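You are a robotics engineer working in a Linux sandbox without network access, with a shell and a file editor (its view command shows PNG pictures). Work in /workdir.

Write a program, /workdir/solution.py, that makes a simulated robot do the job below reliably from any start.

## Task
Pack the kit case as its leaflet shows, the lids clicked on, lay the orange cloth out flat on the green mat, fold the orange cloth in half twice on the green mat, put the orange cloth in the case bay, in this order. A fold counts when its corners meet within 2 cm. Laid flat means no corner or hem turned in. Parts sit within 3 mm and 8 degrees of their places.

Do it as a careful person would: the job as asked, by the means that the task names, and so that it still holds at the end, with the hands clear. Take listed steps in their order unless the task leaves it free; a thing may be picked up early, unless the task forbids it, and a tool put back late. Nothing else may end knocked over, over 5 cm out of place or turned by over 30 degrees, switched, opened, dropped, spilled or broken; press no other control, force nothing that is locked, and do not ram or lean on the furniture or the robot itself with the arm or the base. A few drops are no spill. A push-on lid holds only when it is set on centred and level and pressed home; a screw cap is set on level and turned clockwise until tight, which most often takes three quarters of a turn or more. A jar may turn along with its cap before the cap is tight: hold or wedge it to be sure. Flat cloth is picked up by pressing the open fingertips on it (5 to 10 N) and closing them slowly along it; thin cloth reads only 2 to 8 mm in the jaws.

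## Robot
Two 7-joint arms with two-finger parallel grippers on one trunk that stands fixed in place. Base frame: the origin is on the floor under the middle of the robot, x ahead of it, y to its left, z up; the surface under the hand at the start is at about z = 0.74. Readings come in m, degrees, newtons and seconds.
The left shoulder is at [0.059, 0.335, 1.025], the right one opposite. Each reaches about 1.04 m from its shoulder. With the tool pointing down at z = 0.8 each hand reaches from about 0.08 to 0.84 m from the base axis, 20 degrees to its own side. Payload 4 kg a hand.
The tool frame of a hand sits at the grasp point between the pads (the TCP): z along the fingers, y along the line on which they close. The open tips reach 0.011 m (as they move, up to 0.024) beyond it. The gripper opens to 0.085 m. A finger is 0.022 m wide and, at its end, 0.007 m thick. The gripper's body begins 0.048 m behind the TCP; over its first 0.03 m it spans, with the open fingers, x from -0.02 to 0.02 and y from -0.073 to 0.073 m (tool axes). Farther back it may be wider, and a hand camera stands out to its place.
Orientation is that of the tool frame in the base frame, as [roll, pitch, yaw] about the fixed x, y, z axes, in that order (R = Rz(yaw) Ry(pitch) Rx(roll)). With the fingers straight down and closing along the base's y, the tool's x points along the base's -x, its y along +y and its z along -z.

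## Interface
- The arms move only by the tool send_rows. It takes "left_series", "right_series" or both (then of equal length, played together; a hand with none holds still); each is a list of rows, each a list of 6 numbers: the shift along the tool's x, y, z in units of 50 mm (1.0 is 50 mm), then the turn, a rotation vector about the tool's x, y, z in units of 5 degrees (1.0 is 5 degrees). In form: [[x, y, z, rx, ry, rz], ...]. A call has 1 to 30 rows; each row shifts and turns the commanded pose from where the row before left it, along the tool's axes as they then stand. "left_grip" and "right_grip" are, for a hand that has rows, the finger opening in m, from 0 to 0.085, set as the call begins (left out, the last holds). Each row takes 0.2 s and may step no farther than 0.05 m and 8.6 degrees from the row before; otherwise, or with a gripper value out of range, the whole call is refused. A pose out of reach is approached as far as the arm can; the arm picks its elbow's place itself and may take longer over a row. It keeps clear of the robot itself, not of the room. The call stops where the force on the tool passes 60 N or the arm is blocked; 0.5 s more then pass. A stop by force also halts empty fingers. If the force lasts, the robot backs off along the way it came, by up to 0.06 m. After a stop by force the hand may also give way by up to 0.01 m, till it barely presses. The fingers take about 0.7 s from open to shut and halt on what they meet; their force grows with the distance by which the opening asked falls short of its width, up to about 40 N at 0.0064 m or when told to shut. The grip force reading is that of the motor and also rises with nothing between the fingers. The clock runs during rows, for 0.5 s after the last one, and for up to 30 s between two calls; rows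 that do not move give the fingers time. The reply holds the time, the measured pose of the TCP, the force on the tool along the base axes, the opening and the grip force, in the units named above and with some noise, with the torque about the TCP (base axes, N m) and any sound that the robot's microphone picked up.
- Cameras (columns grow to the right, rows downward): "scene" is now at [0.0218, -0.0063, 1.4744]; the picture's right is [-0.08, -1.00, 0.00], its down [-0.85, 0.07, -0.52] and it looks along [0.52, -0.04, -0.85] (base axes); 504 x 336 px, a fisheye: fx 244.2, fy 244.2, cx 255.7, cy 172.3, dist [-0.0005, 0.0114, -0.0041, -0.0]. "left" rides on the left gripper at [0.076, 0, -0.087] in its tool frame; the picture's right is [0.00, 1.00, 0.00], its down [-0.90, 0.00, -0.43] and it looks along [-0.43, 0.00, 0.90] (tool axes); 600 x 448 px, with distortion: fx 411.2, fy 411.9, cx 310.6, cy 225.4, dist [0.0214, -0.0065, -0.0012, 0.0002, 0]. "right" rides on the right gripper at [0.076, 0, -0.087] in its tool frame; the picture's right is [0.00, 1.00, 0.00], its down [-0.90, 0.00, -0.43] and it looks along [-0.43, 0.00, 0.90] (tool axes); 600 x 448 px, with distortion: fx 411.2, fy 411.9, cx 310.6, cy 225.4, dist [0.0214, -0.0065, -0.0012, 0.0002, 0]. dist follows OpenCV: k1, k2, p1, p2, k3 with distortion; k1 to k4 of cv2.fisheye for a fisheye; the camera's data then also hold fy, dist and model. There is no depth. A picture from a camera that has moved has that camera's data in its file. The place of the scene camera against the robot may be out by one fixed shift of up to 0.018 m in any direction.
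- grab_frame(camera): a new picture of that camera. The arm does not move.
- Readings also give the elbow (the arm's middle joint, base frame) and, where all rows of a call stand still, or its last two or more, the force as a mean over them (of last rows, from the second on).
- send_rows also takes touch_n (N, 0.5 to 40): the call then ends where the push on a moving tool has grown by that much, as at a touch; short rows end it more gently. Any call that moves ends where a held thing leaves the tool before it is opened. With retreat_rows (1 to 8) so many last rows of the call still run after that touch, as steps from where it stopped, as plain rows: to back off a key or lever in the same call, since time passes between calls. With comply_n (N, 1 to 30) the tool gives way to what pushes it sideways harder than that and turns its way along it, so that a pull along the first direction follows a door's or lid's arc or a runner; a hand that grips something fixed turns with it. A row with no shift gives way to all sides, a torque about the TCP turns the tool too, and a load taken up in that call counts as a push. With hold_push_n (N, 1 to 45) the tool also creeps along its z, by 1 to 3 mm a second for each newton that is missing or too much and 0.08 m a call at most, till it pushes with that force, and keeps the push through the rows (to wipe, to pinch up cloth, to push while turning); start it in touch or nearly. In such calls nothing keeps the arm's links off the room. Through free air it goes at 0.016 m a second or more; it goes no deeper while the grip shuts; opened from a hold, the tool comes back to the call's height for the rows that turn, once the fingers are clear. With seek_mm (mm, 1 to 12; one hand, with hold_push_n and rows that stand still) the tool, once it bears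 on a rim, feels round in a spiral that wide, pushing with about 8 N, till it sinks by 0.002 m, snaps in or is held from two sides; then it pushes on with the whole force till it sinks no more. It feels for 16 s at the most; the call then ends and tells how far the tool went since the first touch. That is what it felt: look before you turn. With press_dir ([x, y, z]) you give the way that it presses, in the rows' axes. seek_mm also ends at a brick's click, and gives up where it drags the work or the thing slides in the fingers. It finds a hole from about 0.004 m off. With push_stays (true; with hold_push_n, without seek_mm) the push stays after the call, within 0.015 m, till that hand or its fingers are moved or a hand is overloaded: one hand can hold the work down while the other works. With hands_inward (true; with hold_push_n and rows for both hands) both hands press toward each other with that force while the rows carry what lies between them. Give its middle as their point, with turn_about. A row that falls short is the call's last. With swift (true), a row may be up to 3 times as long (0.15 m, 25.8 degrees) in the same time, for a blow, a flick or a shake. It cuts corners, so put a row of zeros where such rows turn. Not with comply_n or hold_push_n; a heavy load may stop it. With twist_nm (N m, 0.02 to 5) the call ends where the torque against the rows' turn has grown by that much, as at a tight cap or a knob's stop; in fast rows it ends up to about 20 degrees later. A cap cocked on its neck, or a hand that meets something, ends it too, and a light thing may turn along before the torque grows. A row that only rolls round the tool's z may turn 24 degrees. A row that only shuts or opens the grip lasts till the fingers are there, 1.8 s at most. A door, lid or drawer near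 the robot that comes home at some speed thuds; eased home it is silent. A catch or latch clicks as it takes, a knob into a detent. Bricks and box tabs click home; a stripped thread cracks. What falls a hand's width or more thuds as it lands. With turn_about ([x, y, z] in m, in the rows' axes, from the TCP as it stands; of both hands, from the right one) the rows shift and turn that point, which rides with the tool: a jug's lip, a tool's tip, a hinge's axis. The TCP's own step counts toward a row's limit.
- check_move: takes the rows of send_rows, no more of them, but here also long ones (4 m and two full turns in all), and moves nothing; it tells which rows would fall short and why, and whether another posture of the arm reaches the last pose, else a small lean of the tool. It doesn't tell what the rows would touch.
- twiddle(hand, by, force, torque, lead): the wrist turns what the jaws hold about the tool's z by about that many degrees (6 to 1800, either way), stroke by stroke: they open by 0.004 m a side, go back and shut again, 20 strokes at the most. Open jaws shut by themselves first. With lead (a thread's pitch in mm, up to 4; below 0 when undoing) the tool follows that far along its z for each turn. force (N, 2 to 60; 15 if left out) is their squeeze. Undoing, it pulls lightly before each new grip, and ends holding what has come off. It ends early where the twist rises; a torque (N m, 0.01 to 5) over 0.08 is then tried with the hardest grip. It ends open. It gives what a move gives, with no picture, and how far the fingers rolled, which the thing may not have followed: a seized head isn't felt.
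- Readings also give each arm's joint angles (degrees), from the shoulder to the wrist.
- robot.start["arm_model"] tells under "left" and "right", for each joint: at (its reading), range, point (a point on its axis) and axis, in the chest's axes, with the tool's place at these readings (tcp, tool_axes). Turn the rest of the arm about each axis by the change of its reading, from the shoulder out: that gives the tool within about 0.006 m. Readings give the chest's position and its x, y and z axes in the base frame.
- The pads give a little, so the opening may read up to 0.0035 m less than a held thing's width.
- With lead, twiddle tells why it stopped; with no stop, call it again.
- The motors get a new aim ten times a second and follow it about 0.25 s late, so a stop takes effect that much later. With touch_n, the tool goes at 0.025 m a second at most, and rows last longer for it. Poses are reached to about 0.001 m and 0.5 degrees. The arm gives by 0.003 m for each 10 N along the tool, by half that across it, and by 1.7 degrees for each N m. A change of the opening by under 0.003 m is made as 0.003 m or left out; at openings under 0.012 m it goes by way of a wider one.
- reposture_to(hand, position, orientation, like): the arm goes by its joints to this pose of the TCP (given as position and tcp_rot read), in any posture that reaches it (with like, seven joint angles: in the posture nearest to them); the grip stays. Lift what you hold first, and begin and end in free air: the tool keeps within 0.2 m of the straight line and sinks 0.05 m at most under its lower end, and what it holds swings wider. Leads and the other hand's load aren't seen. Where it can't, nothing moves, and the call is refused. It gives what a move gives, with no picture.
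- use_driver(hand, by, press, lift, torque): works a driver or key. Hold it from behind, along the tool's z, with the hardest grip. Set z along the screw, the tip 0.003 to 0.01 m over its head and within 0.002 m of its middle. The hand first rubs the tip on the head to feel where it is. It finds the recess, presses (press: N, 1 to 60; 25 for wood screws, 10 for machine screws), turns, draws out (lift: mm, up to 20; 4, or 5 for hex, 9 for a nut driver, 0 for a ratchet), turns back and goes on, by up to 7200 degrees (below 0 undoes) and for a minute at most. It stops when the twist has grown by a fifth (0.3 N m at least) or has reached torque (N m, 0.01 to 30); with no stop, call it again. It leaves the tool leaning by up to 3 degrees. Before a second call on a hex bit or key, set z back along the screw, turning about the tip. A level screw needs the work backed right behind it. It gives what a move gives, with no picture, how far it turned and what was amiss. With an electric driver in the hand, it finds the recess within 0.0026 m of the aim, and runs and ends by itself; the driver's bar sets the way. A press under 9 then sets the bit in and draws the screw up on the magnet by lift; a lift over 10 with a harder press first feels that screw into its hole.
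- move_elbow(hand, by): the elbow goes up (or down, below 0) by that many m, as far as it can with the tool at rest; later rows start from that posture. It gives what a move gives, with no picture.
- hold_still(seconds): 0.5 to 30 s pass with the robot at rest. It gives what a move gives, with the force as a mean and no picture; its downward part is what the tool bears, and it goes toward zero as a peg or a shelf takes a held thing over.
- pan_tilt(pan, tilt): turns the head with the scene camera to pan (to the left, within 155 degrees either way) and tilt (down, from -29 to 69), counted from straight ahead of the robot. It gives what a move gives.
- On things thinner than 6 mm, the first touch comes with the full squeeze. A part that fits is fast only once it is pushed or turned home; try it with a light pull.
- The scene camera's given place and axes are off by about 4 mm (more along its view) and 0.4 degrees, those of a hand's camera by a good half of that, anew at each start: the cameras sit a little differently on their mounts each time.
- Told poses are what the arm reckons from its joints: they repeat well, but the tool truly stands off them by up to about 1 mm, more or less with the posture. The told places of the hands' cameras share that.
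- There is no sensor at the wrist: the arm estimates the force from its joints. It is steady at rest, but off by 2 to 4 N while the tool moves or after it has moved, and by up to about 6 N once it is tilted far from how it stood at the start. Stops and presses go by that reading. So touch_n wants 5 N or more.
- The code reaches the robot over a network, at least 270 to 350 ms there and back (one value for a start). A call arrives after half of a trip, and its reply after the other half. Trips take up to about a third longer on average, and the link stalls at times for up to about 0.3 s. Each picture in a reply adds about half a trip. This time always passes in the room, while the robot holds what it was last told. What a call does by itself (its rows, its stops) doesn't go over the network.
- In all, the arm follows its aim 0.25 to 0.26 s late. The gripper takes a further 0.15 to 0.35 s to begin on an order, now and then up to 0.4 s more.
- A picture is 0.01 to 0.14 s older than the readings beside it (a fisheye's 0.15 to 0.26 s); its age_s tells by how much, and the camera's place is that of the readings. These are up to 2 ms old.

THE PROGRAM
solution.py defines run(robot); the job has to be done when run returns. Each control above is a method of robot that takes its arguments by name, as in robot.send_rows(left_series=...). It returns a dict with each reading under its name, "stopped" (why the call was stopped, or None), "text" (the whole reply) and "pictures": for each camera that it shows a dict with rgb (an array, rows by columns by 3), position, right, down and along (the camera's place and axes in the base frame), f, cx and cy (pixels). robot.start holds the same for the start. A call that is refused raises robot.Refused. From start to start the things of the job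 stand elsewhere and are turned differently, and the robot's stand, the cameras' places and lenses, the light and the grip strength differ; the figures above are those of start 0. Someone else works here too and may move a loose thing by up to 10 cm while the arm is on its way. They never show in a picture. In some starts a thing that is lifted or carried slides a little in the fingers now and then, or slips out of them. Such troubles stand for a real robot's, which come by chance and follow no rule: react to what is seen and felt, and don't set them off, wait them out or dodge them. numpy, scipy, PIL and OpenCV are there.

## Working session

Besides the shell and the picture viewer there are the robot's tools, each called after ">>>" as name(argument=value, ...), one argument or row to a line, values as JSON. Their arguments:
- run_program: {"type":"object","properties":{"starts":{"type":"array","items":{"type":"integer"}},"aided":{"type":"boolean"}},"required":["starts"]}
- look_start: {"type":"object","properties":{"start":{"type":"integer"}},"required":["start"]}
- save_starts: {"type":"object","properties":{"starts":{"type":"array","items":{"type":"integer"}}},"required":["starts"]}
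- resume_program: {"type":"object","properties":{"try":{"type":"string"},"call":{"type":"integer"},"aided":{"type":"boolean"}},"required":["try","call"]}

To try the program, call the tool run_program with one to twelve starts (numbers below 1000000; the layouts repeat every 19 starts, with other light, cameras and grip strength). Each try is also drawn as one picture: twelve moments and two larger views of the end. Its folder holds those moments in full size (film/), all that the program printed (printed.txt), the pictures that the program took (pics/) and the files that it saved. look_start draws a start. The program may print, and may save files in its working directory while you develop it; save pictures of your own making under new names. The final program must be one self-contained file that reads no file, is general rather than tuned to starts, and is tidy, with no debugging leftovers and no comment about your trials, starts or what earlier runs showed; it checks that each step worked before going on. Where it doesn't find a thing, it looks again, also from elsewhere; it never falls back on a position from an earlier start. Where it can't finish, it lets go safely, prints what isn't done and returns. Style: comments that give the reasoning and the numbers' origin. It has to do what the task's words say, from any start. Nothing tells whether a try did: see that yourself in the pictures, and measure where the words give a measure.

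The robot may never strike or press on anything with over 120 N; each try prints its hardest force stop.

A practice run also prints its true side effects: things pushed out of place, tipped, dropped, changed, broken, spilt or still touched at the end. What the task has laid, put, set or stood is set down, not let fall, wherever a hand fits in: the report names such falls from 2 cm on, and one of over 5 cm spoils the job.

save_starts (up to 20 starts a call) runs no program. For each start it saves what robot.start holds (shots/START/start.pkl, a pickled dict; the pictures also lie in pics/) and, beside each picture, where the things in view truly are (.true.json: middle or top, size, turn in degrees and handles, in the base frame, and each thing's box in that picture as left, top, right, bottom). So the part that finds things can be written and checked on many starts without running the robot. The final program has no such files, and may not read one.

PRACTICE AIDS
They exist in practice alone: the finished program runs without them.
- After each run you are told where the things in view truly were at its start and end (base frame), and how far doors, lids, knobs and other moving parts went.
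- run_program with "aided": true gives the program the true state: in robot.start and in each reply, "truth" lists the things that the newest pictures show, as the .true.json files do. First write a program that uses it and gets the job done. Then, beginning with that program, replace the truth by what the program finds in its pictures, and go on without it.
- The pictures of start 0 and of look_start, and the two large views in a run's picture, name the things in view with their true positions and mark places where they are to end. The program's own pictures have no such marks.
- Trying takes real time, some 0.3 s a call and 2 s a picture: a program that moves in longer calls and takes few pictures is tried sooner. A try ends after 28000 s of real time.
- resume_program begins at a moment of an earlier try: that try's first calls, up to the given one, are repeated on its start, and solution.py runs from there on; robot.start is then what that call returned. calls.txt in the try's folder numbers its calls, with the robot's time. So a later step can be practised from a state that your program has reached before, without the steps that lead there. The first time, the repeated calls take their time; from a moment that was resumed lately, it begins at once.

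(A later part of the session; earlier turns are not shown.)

```bash
cd /workdir; for d in runs/070_start*; do echo "== $d"; grep -h "NOTE [0-9]\|GRIP\|SHEET\|BAY\|TROUBLE\|STEP\|END" $d/log.txt | awk '/SHEET 0.[45]/{f=1} f||/TROUBLE|STEP/' | cut -c1-120 | sed 's/  */ /g'; done
```

```text
== runs/070_start114
TROUBLE the blue pot is not in the jaws
SHEET 0.598 [ 0.5386 -0.245 ] 10.3 [0.284 0.1891] 0.0255
SHEET 0.601 [ 0.5084 -0.216 ] 89.2 [0.2834 0.1907] 0.0242
SHEET 0.622 [ 0.5871 -0.2091] -88.8 [0.2951 0.1906] 0.0157
SHEET 0.616 [ 0.5033 -0.2129] -0.9 [0.2924 0.1897] 0.0138
SHEET 0.76 [ 0.5047 -0.2165] 3.6 [0.3578 0.1909] 0.0045
SHEET 0.751 [ 0.5047 -0.2134] 89.4 [0.3538 0.1905] 0.0098
SHEET 1.002 [ 0.5576 -0.2164] -89.5 [0.3547 0.2546] 0.0054
SHEET 1.006 [ 0.5047 -0.2148] -0.5 [0.355 0.2549] 0.0021
GRIP [0.0028, 0.0088]
SHEET 0.51 [ 0.4222 -0.1859] 90.0 [0.2576 0.1778] 0.0028
SHEET 0.508 [ 0.5042 -0.2152] 0.1 [0.2578 0.1769] 0.0022
GRIP [0.0041]
NOTE 359 tent at 382 -145 742 256 -9 -1 | 1 0 -1 | -1 0 1 | 253 -9 3 top 64 spread 257
NOTE 361 closed at 398 -138 742 226 -10 -1 | 2 -0 -1 | -2 0 1 | 224 -12 3 top 64 spread 228
GRIP [0.0041]
GRIP lifted [0.0041, 0.0036]
NOTE 366 pinched at 506 -140 741 -112 2 2 | -110 2 0 | 110 -2 0 | 108 -2 4 top 64 spread 222
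NOTE 372 laid at 487 -78 742 -2 2 2 | -2 0 1 | 2 -0 -1 | 14 4 -1 top 24 spread 16
NOTE 376 creased at 495 -74 742 3 4 2 | -2 0 0 | 2 -0 -0 | 16 2 -0 top 27 spread 18
NOTE 380 clear at 490 -76 742 2 4 2 | -2 0 0 | 2 -0 -0 | 16 2 -0 top 18 spread 17
SHEET 0.258 [ 0.5507 -0.1624] 88.6 [0.178 0.1308] 0.004
NOTE 393 pinned at 490 -76 742 2 4 2 | -2 0 0 | 2 -0 -0 | 16 2 -0 top 18 spread 18
NOTE 396 half at 490 -78 742 2 4 4 | -2 0 0 | 2 0 -0 | 16 3 -0 top 20 spread 17
GRIP [0.0041, 0.0043]
NOTE 401 ploughed at 476 -76 742 11 8 4 | -2 0 0 | 2 -0 -0 | 16 2 -0 top 25 spread 18
NOTE 403 hang at 574 -76 788 -6 14 21 | -2 0 1 | 2 -0 -1 | 12 2 6 top 178 spread 27
NOTE 410 bay at 549 242 749 15 10 3 | -1 -0 1 | 1 0 -1 | 13 -0 -2 top 27 spread 20
BAY [0.177 0.1318] 0.0082 [-0.0089 -0.0119]
== runs/070_start119
SHEET 0.509 [ 0.5759 -0.0844] -89.8 [0.2574 0.1776] 0.0026
SHEET 0.507 [ 0.6544 -0.1141] 0.9 [0.2566 0.1778] 0.0023
GRIP [0.0031]
NOTE 282 tent at 780 -47 750 -252 1 -8 | -4 -3 10 | 4 3 -10 | -250 0 -10 top 63 spread 256
NOTE 284 closed at 766 -40 748 -221 4 -4 | -4 -2 6 | 4 2 -6 | -220 2 -6 top 63 spread 225
GRIP [0.0044]
GRIP lifted [0.0044, 0.0031]
NOTE 289 pinched at 656 -36 741 -110 0 2 | -110 -2 0 | 110 2 0 | 101 -2 14 top 63 spread 220
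NOTE 294 laid at 506 22 742 2 4 2 | 0 0 0 | -0 -0 -0 | 10 -2 -2 top 25 spread 11
NOTE 297 creased at 509 25 742 -2 2 2 | 0 1 1 | 0 -1 -1 | 13 -2 -1 top 28 spread 16
NOTE 301 clear at 503 21 742 -1 2 2 | 0 1 1 | 0 -1 -1 | 14 0 -1 top 19 spread 15
SHEET 0.253 [ 0.5639 -0.0646] -89.7 [0.1787 0.1275] 0.0057
NOTE 314 pinned at 504 21 742 -1 3 2 | 0 1 1 | 0 -1 -1 | 13 0 -1 top 19 spread 15
NOTE 317 half at 507 22 742 1 2 2 | 0 0 1 | 0 -0 -1 | 14 -0 -1 top 21 spread 14
GRIP [0.0065, 0.0036]
NOTE 322 ploughed at 496 20 742 -0 2 2 | -0 0 0 | 0 -0 -0 | 14 0 -0 top 28 spread 15
NOTE 324 hang at 588 24 788 -4 3 4 | -0 1 2 | 0 -1 -2 | 12 -13 -2 top 176 spread 24
NOTE 331 bay at 714 346 749 -2 0 3 | 0 1 1 | -0 -1 -1 | -0 -8 -2 top 22 spread 10
BAY [0.1726 0.1263] 0.0032 [-0.0187 -0.0179]
== runs/070_start120
SHEET 0.508 [ 0.4251 -0.236 ] 88.8 [0.2587 0.1765] 0.0029
SHEET 0.507 [ 0.5041 -0.2635] 0.3 [0.2582 0.1766] 0.0048
GRIP [0.0044]
NOTE 333 tent at 633 -202 742 -250 2 1 | -2 0 1 | 2 -0 -1 | -249 6 0 top 66 spread 252
NOTE 338 closed at 622 -196 742 -220 6 1 | -2 0 1 | 2 -0 -1 | -220 8 0 top 65 spread 223
GRIP [0.0036]
GRIP lifted [0.0032, 0.004]
NOTE 343 thin at 610 -191 742 -214 0 2 | -6 2 0 | 6 -2 -0 | -214 2 -0 top 66 spread 220
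NOTE 351 tent at 625 -212 742 -238 10 1 | -1 -0 1 | 1 0 -1 | -241 8 -1 top 85 spread 242
NOTE 353 closed at 610 -205 742 -208 9 0 | -2 0 1 | 2 0 -1 | -214 7 -1 top 85 spread 216
GRIP [0.004]
GRIP lifted [0.004, 0.004]
NOTE 358 pinched at 504 -196 742 -93 4 2 | -99 2 0 | 99 -2 -0 | 91 0 0 top 85 spread 198
NOTE 364 laid at 488 -122 742 16 5 4 | -1 1 2 | 1 -1 -2 | 17 -1 -2 top 28 spread 18
NOTE 367 creased at 494 -116 742 16 4 4 | -0 1 2 | 0 -1 -2 | 16 -2 -2 top 32 spread 18
NOTE 371 clear at 486 -121 742 16 5 4 | -0 1 2 | 0 -1 -2 | 18 0 -2 top 17 spread 18
SHEET 0.267 [ 0.5536 -0.2064] 89.8 [0.179 0.1342] 0.0076
NOTE 384 pinned at 486 -121 742 16 4 4 | -0 1 2 | 0 -1 -2 | 18 0 -2 top 17 spread 18
NOTE 387 half at 487 -120 742 17 4 4 | -1 1 2 | 1 -1 -2 | 17 -1 -2 top 20 spread 18
GRIP [0.0065, 0.0044]
NOTE 392 ploughed at 472 -116 742 22 5 4 | -1 1 2 | 1 -1 -2 | 18 -1 -2 top 22 spread 23
NOTE 394 hang at 578 -116 786 -6 8 28 | -4 0 0 | 4 -0 -0 | 16 -2 16 top 177 spread 32
TROUBLE a hand fell short of its pose
END a hand fell short of its pose
== runs/070_start121
TROUBLE the red pot is not in the jaws
SHEET 0.507 [ 0.4722 -0.1345] -89.7 [0.2567 0.1777] 0.0036
SHEET 0.506 [ 0.5539 -0.1647] 0.6 [0.2579 0.1767] 0.005
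GRIP [0.004]
NOTE 309 tent at 678 -112 746 -247 18 -4 | -3 -2 6 | 3 2 -6 | -247 18 -6 top 94 spread 251
NOTE 311 closed at 660 -110 746 -214 18 -4 | -4 -2 6 | 4 2 -6 | -214 18 -6 top 94 spread 219
GRIP [0.0064]
GRIP lifted [0.0064, 0.004]
NOTE 316 pinched at 553 -94 741 -98 6 2 | -99 6 0 | 99 -6 0 | 93 -10 10 top 95 spread 198
NOTE 322 laid at 489 -22 742 1 -0 2 | -1 0 0 | 1 -0 -0 | 13 2 0 top 26 spread 14
NOTE 325 creased at 493 -20 742 1 0 2 | -1 0 0 | 1 -0 -0 | 16 2 -0 top 26 spread 17
NOTE 329 clear at 491 -22 742 0 -0 2 | -1 0 0 | 1 -0 -0 | 16 2 -0 top 17 spread 17
SHEET 0.255 [ 0.5501 -0.1094] 89.5 [0.1775 0.1293] 0.0055
NOTE 342 pinned at 491 -22 742 0 -0 2 | -1 0 0 | 1 -0 -0 | 17 2 -0 top 18 spread 18
NOTE 345 half at 491 -22 742 1 -0 2 | -1 0 0 | 1 -0 -0 | 16 2 -0 top 19 spread 17
GRIP [0.0044, 0.004]
NOTE 350 ploughed at 478 -21 742 10 4 4 | -1 1 0 | 1 -1 -0 | 17 2 -0 top 24 spread 18
NOTE 352 hang at 582 -20 788 -11 8 20 | -2 0 2 | 2 -0 -2 | 21 -8 4 top 177 spread 39
NOTE 359 bay at 600 294 748 16 8 4 | 0 1 0 | -0 -1 -0 | 8 -1 -2 top 24 spread 20
BAY [0.1766 0.1332] 0.006 [-0.01 -0.0119]
== runs/070_start122
SHEET 0.499 [ 0.7621 -0.1314] 86.1 [0.2723 0.1676] 0.0311
GRIP [0.0027]
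GRIP [0.0068]
SHEET 0.591 [ 0.7364 -0.0941] -85.4 [0.3045 0.1847] 0.0593
SHEET 0.589 [ 0.6386 -0.1061] 0.0 [0.3061 0.1847] 0.0604
SHEET 0.759 [ 0.6542 -0.1139] 4.0 [0.3563 0.1921] 0.0082
SHEET 0.747 [ 0.6545 -0.1125] 89.8 [0.3528 0.191 ] 0.0097
SHEET 1.001 [ 0.7073 -0.1162] -89.3 [0.3537 0.2551] 0.0076
SHEET 0.985 [ 0.6529 -0.1143] -3.2 [0.3504 0.2534] 0.009
GRIP [0.0027, 0.0027]
SHEET 0.507 [ 0.5761 -0.0884] -88.7 [0.2587 0.1766] 0.008
SHEET 0.508 [ 0.6539 -0.1154] 1.2 [0.258 0.177] 0.0051
GRIP [0.0036]
NOTE 326 tent at 532 -54 742 252 -2 2 | 3 -0 1 | -3 0 -1 | 251 4 -1 top 94 spread 255
NOTE 328 closed at 548 -48 742 222 -1 2 | 4 -1 1 | -4 1 -1 | 220 5 -1 top 95 spread 225
GRIP [0.0044]
GRIP lifted [0.0044, 0.0036]
NOTE 332 pinched at 660 -42 741 -98 -5 2 | -102 -1 0 | 102 1 0 | 104 -3 3 top 95 spread 206
NOTE 337 laid at 510 24 744 12 -0 2 | 0 0 0 | -0 -0 -0 | 4 -8 -2 top 29 spread 13
NOTE 340 creased at 512 22 744 12 -2 3 | 0 0 1 | -0 -0 -1 | 6 -6 -3 top 30 spread 14
NOTE 344 clear at 508 22 744 4 -4 2 | 0 0 1 | -0 -0 -1 | 6 -6 -3 top 17 spread 9
SHEET 0.253 [ 0.5658 -0.0645] 89.6 [0.1784 0.1282] 0.0047
NOTE 357 pinned at 508 22 744 4 -4 2 | 0 0 1 | -0 -0 -1 | 6 -6 -3 top 17 spread 9
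NOTE 361 half at 510 28 744 4 -4 2 | 0 0 0 | -0 -0 -0 | 6 -6 -2 top 20 spread 9
GRIP [0.0109, 0.0041]
NOTE 366 ploughed at 496 28 744 4 -4 2 | 0 0 0 | -0 -0 -0 | 6 -4 -2 top 27 spread 8
NOTE 368 hang at 620 -56 741 -34 78 63 | -2 2 0 | 2 -2 0 | -8 66 45 top 175 spread 109
NOTE 375 bay at 675 209 806 35 124 -58 | -3 6 2 | 3 -6 -2 | 22 116 -60 top 68 spread 145
BAY [0.1801 0.1459] 0.0242 [0.0179 0.0021]
STEP fetch
GRIP [0.0068]
SHEET 0.259 [ 0.6945 -0.0362] -5.8 [0.1967 0.1214] 0.0236
STEP redo
== runs/070_start123
TROUBLE the red lid has slipped out
TROUBLE the red lid does not sit right
TROUBLE the red lid does not go in
== runs/070_start126
SHEET 0.488 [ 0.6067 -0.1147] 2.1 [0.2911 0.1536] 0.0181
GRIP [0.0028]
GRIP [0.0024]
SHEET 0.568 [ 0.5892 -0.1252] 4.4 [0.3002 0.1714] 0.0259
SHEET 0.578 [ 0.5575 -0.1185] 89.1 [0.3012 0.1733] 0.021
SHEET 0.715 [ 0.6273 -0.1154] 89.9 [0.3101 0.208 ] 0.0211
SHEET 0.705 [ 0.5588 -0.114 ] -0.5 [0.3075 0.2076] 0.0182
SHEET 0.81 [ 0.5523 -0.1125] 1.9 [0.355 0.2068] 0.011
SHEET 0.815 [ 0.5542 -0.1101] 89.3 [0.3541 0.2081] 0.0138
SHEET 1.007 [ 0.6062 -0.1101] -87.8 [0.3539 0.256 ] 0.0045
SHEET 1.002 [ 0.5559 -0.1155] -0.8 [0.3539 0.2549] 0.0046
GRIP [0.0024, 0.0024]
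SHEET 0.509 [ 0.4739 -0.0848] 89.3 [0.258 0.1772] 0.0026
SHEET 0.505 [ 0.5554 -0.114 ] 0.8 [0.2573 0.1765] 0.003
GRIP [0.0044]
NOTE 349 tent at 432 -50 744 252 2 -2 | 2 -0 3 | -2 0 -3 | 248 4 -3 top 95 spread 254
NOTE 351 closed at 447 -48 744 224 7 -2 | 3 0 3 | -3 0 -3 | 221 9 -3 top 95 spread 227
GRIP [0.0044]
GRIP lifted [0.0044, 0.0032]
NOTE 356 pinched at 560 -42 741 -98 -4 6 | -104 -4 0 | 104 4 0 | 106 4 1 top 96 spread 210
NOTE 362 laid at 496 26 744 11 2 6 | 0 2 0 | 0 -2 -0 | 1 -4 -2 top 31 spread 15
NOTE 365 creased at 486 24 742 10 2 10 | -0 1 0 | 0 -1 -0 | 8 0 -2 top 22 spread 14
NOTE 369 clear at 482 21 743 9 3 8 | 0 1 1 | 0 -1 -1 | 7 0 -2 top 16 spread 13
SHEET 0.258 [ 0.5467 -0.0635] -89.6 [0.1776 0.1309] 0.0056
NOTE 382 pinned at 482 22 743 8 2 8 | -0 2 1 | 0 -2 -1 | 8 0 -2 top 17 spread 13
NOTE 385 half at 482 20 742 10 2 8 | -0 2 0 | 0 -2 -0 | 8 0 -2 top 19 spread 13
GRIP [0.0036, 0.0036]
NOTE 390 ploughed at 467 16 742 14 2 8 | -1 0 0 | 1 -0 -0 | 12 4 -2 top 24 spread 17
NOTE 392 hang at 580 18 788 -14 0 21 | -10 -7 -1 | 10 7 1 | 14 4 0 top 177 spread 36
NOTE 399 bay at 598 335 750 16 -1 8 | -2 -5 2 | 2 5 -2 | 6 2 -2 top 21 spread 19
BAY [0.175 0.1287] 0.0092 [-0.0119 -0.022 ]
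== runs/070_start128
SHEET 0.51 [ 0.5217 -0.0859] -90.0 [0.2576 0.1781] 0.0026
SHEET 0.504 [ 0.6048 -0.1138] 0.4 [0.2564 0.1766] 0.0035
GRIP [0.0033]
NOTE 322 tent at 482 -44 744 256 -4 -3 | 0 0 -1 | -0 0 1 | 252 -5 -1 top 63 spread 257
NOTE 324 closed at 498 -36 743 230 -10 -2 | 0 -0 -1 | -0 0 1 | 222 -8 -1 top 63 spread 230
GRIP [0.0033]
GRIP lifted [0.003, 0.0033]
NOTE 331 thin at 494 -41 744 227 0 -3 | -1 -1 0 | 1 1 0 | 219 2 -2 top 63 spread 228
NOTE 337 tent at 496 -43 744 240 -20 -2 | -0 -1 -0 | 0 1 0 | 232 -16 -2 top 82 spread 241
NOTE 339 closed at 511 -38 744 212 -22 -2 | -1 -0 -0 | 1 0 0 | 203 -18 -2 top 83 spread 214
GRIP [0.0059]
GRIP lifted [0.0044, 0.0033]
NOTE 344 pinched at 614 -44 742 -100 10 3 | -102 8 1 | 102 -8 -1 | 88 -4 -1 top 82 spread 204
NOTE 349 laid at 497 24 744 -7 -2 2 | 7 4 2 | -7 -4 -2 | 26 2 -2 top 33 spread 34
NOTE 352 creased at 500 26 744 -8 -2 2 | 7 4 2 | -7 -4 -2 | 27 2 -2 top 31 spread 35
NOTE 356 clear at 497 25 744 -8 -1 3 | 7 4 3 | -7 -4 -3 | 26 2 -2 top 20 spread 34
SHEET 0.255 [ 0.5501 -0.061 ] 89.2 [0.1773 0.1294] 0.0045
NOTE 369 pinned at 497 26 744 -7 -0 3 | 7 4 3 | -7 -4 -3 | 26 2 -2 top 22 spread 34
NOTE 372 half at 498 25 744 -6 0 2 | 8 4 2 | -8 -4 -2 | 26 3 -2 top 24 spread 35
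GRIP [0.0044, 0.0059]
NOTE 377 ploughed at 486 25 744 6 5 4 | 8 4 2 | -8 -4 -2 | 26 2 -2 top 27 spread 36
NOTE 379 hang at 573 24 800 -10 6 9 | -7 2 12 | 7 -2 -12 | 9 -16 -6 top 181 spread 32
NOTE 386 bay at 654 332 750 4 4 4 | 8 3 2 | -8 -3 -2 | 6 0 -2 top 25 spread 19
BAY [0.1736 0.1285] 0.0047 [-0.0119 -0.023 ]
== runs/070_start129
TROUBLE the yellow pot is not in the jaws
SHEET 0.507 [ 0.4213 -0.0856] -89.9 [0.2565 0.1778] 0.0029
SHEET 0.502 [ 0.5057 -0.1142] 0.6 [0.2559 0.1763] 0.0025
GRIP [0.0045]
NOTE 349 tent at 634 -46 744 -250 -2 2 | -0 -1 2 | 0 1 -2 | -254 1 2 top 66 spread 254
NOTE 351 closed at 620 -38 743 -222 -2 3 | -0 -2 2 | 0 2 -2 | -224 0 2 top 66 spread 225
GRIP [0.0056]
GRIP lifted [0.0056, 0.0045]
NOTE 358 pinched at 508 -36 743 -108 -4 3 | -111 -0 2 | 111 0 -2 | 110 -2 1 top 66 spread 222
NOTE 364 laid at 489 24 746 2 -2 4 | -1 0 3 | 1 -0 -3 | 7 0 -5 top 25 spread 11
NOTE 367 creased at 494 25 746 2 -3 4 | -1 0 3 | 1 0 -3 | 7 0 -5 top 29 spread 11
NOTE 371 clear at 488 24 746 2 -2 4 | -0 0 4 | 0 -0 -4 | 8 -0 -6 top 16 spread 12
SHEET 0.259 [ 0.5515 -0.0631] -89.5 [0.1789 0.1305] 0.0054
NOTE 384 pinned at 488 24 746 2 -2 4 | -1 0 4 | 1 -0 -4 | 7 -0 -6 top 16 spread 12
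NOTE 387 half at 488 22 746 2 -2 4 | -0 0 3 | 0 -0 -3 | 6 -0 -5 top 19 spread 11
GRIP [0.0048, 0.0045]
NOTE 392 ploughed at 476 18 748 14 6 -2 | -0 -0 4 | 0 0 -4 | 6 2 -6 top 24 spread 18
NOTE 394 hang at 575 25 787 -13 11 26 | -5 1 1 | 5 -1 -1 | 10 -6 0 top 175 spread 39
NOTE 401 bay at 546 336 754 18 8 0 | 0 0 6 | -0 0 -6 | 0 -3 -7 top 26 spread 21
BAY [0.1772 0.128 ] 0.0056 [-0.0102 -0.0188]
== runs/070_start130
SHEET 0.507 [ 0.4246 -0.182 ] 88.8 [0.2596 0.176 ] 0.0046
SHEET 0.506 [ 0.5059 -0.214 ] 0.7 [0.259 0.1756] 0.0036
GRIP [0.004]
NOTE 272 tent at 636 -153 742 -255 -2 -1 | -2 3 -1 | 2 -3 1 | -248 0 1 top 96 spread 257
NOTE 274 closed at 622 -149 742 -230 -3 -2 | -2 2 -2 | 2 -2 2 | -222 -2 0 top 96 spread 231
GRIP [0.0052]
GRIP lifted [0.0052, 0.004]
NOTE 281 pinched at 508 -146 741 -96 -2 2 | -108 -3 0 | 108 3 0 | 108 1 2 top 96 spread 216
NOTE 287 laid at 494 -74 744 12 2 3 | -2 0 1 | 2 -0 -1 | 6 -4 -3 top 30 spread 14
NOTE 290 creased at 496 -78 744 8 1 3 | -2 0 1 | 2 0 -1 | 10 -3 -3 top 32 spread 13
NOTE 294 clear at 494 -75 744 9 1 4 | -2 0 0 | 2 0 -0 | 12 -2 -2 top 16 spread 14
SHEET 0.262 [ 0.5558 -0.1632] 88.3 [0.1768 0.1333] 0.0046
NOTE 307 pinned at 494 -75 744 8 2 4 | -2 0 0 | 2 0 -0 | 12 -2 -2 top 15 spread 14
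NOTE 310 half at 495 -74 744 8 1 4 | -2 0 0 | 2 0 -0 | 12 -2 -2 top 21 spread 14
GRIP [0.0104, 0.004]
NOTE 315 ploughed at 482 -76 743 7 0 4 | -2 -0 1 | 2 0 -1 | 14 -0 -2 top 24 spread 16
NOTE 317 hang at 579 -175 741 4 88 59 | -10 7 0 | 10 -7 0 | 22 86 44 top 177 spread 112
NOTE 324 bay at 515 128 802 44 98 -53 | -5 8 -4 | 5 -8 4 | 31 102 -55 top 66 spread 128
BAY [0.1666 0.1403] 0.03 [ 0.029 -0.02 ]
STEP fetch
GRIP [0.0072]
SHEET 0.311 [ 0.558 -0.1433] 9.0 [0.1848 0.1539] 0.0265
STEP redo
== runs/070_start131
TROUBLE the yellow pot is not in the jaws
SHEET 0.448 [ 0.5717 -0.2158] 0.8 [0.2585 0.1619] 0.0263
GRIP [0.0013]
GRIP [0.0021]
GRIP [0.0091]
SHEET 0.684 [ 0.5295 -0.2649] 12.0 [0.3107 0.2026] 0.0376
SHEET 0.691 [ 0.5102 -0.2146] 87.9 [0.3074 0.206 ] 0.0422
SHEET 0.848 [ 0.5557 -0.2196] -88.7 [0.2963 0.2547] 0.034
SHEET 0.848 [ 0.5076 -0.2151] -2.2 [0.2979 0.2525] 0.0402
SHEET 1.004 [ 0.5033 -0.2166] 3.7 [0.3543 0.2554] 0.0049
GRIP [0.0029, 0.0081]
SHEET 0.507 [ 0.4221 -0.1835] 89.1 [0.2577 0.1774] 0.0049
SHEET 0.503 [ 0.5058 -0.2128] 1.3 [0.2571 0.1761] 0.0043
GRIP [0.0039]
NOTE 402 tent at 635 -144 742 -254 -3 -1 | 0 1 -1 | 0 -1 1 | -249 -1 0 top 65 spread 254
NOTE 404 closed at 622 -140 742 -222 0 -1 | 0 0 -1 | 0 -0 1 | -215 2 0 top 65 spread 222
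GRIP [0.0052]
GRIP lifted [0.0052, 0.0039]
NOTE 411 pinched at 508 -137 741 -104 0 1 | -110 -2 0 | 110 2 0 | 110 0 2 top 65 spread 219
NOTE 417 laid at 486 -78 744 2 -2 3 | 0 -2 1 | 0 2 -1 | 6 0 -3 top 28 spread 7
NOTE 420 creased at 492 -77 744 2 -2 2 | -0 -1 1 | 0 1 -1 | 6 0 -3 top 29 spread 8
NOTE 424 clear at 486 -79 744 2 -2 3 | -0 -1 1 | 0 1 -1 | 6 0 -3 top 16 spread 8
SHEET 0.256 [ 0.551 -0.1658] -88.2 [0.1784 0.1291] 0.0039
NOTE 437 pinned at 486 -79 744 2 -2 3 | -0 -1 1 | 0 1 -1 | 6 0 -3 top 16 spread 8
NOTE 440 half at 488 -80 744 2 -2 2 | -0 -2 1 | 0 2 -1 | 6 0 -3 top 19 spread 8
GRIP [0.0091, 0.0044]
NOTE 445 ploughed at 476 -80 744 10 1 2 | -0 -1 0 | 0 1 -0 | 6 0 -2 top 24 spread 11
NOTE 447 hang at 574 -80 783 -18 6 30 | -2 -3 0 | 2 3 0 | 10 -3 1 top 177 spread 41
NOTE 454 bay at 544 238 750 26 4 10 | -0 -2 1 | 0 2 -1 | 4 -4 -3 top 31 spread 29
BAY [0.1745 0.129 ] 0.0041 [-0.008 -0.021]
== runs/070_start132
SHEET 0.464 [ 0.6895 -0.2352] 33.6 [0.2905 0.1562] 0.0549
GRIP [0.0027]
GRIP [0.0025]
SHEET 0.574 [ 0.6306 -0.1321] -5.7 [0.2915 0.1752] 0.0175
SHEET 0.573 [ 0.6057 -0.163 ] -89.6 [0.2932 0.1745] 0.0159
SHEET 0.833 [ 0.6573 -0.1639] -89.7 [0.2949 0.254 ] 0.005
SHEET 0.836 [ 0.6062 -0.1648] 1.0 [0.2948 0.2544] 0.0073
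SHEET 1.005 [ 0.6054 -0.161 ] 0.5 [0.3524 0.2571] 0.0063
GRIP [0.0025, 0.0025]
SHEET 0.513 [ 0.5248 -0.1345] 89.7 [0.259 0.1779] 0.0023
SHEET 0.511 [ 0.6042 -0.1642] 0.6 [0.2586 0.1777] 0.0027
GRIP [0.0032]
NOTE 310 tent at 732 -100 742 -256 2 2 | -0 2 -2 | 0 -2 2 | -248 4 2 top 66 spread 256
NOTE 312 closed at 720 -96 742 -228 6 0 | -0 2 -2 | 0 -2 2 | -220 6 2 top 66 spread 228
GRIP [0.0045]
GRIP lifted [0.0045, 0.0032]
NOTE 316 pinched at 606 -90 743 -92 4 1 | -108 2 2 | 108 -2 -2 | 108 -4 1 top 66 spread 216
NOTE 321 laid at 492 -30 746 16 3 1 | -2 1 3 | 2 -1 -3 | 2 -4 -5 top 28 spread 18
NOTE 324 creased at 500 -20 746 12 0 4 | -2 1 2 | 2 -1 -2 | 4 -5 -4 top 30 spread 14
NOTE 328 clear at 490 -23 746 8 0 4 | -2 1 2 | 2 -1 -2 | 4 -4 -4 top 19 spread 11
SHEET 0.256 [ 0.5494 -0.1103] 89.5 [0.1773 0.1296] 0.0035
NOTE 341 pinned at 492 -23 746 8 0 4 | -2 1 2 | 2 -1 -2 | 4 -4 -4 top 17 spread 11
NOTE 344 half at 492 -24 745 8 1 4 | -2 1 2 | 2 -1 -2 | 6 -3 -4 top 24 spread 11
GRIP [0.004, 0.0045]
NOTE 349 ploughed at 482 -24 744 5 -1 2 | -2 1 1 | 2 -1 -1 | 6 -2 -3 top 25 spread 9
NOTE 351 hang at 562 -28 788 -8 -6 24 | -2 -2 1 | 2 2 -1 | 22 2 -2 top 176 spread 41
NOTE 358 bay at 649 283 752 16 2 2 | 0 -1 4 | 0 1 -4 | 3 1 -6 top 21 spread 17
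BAY [0.1729 0.127 ] 0.0038 [-0.0151 -0.024 ]
```

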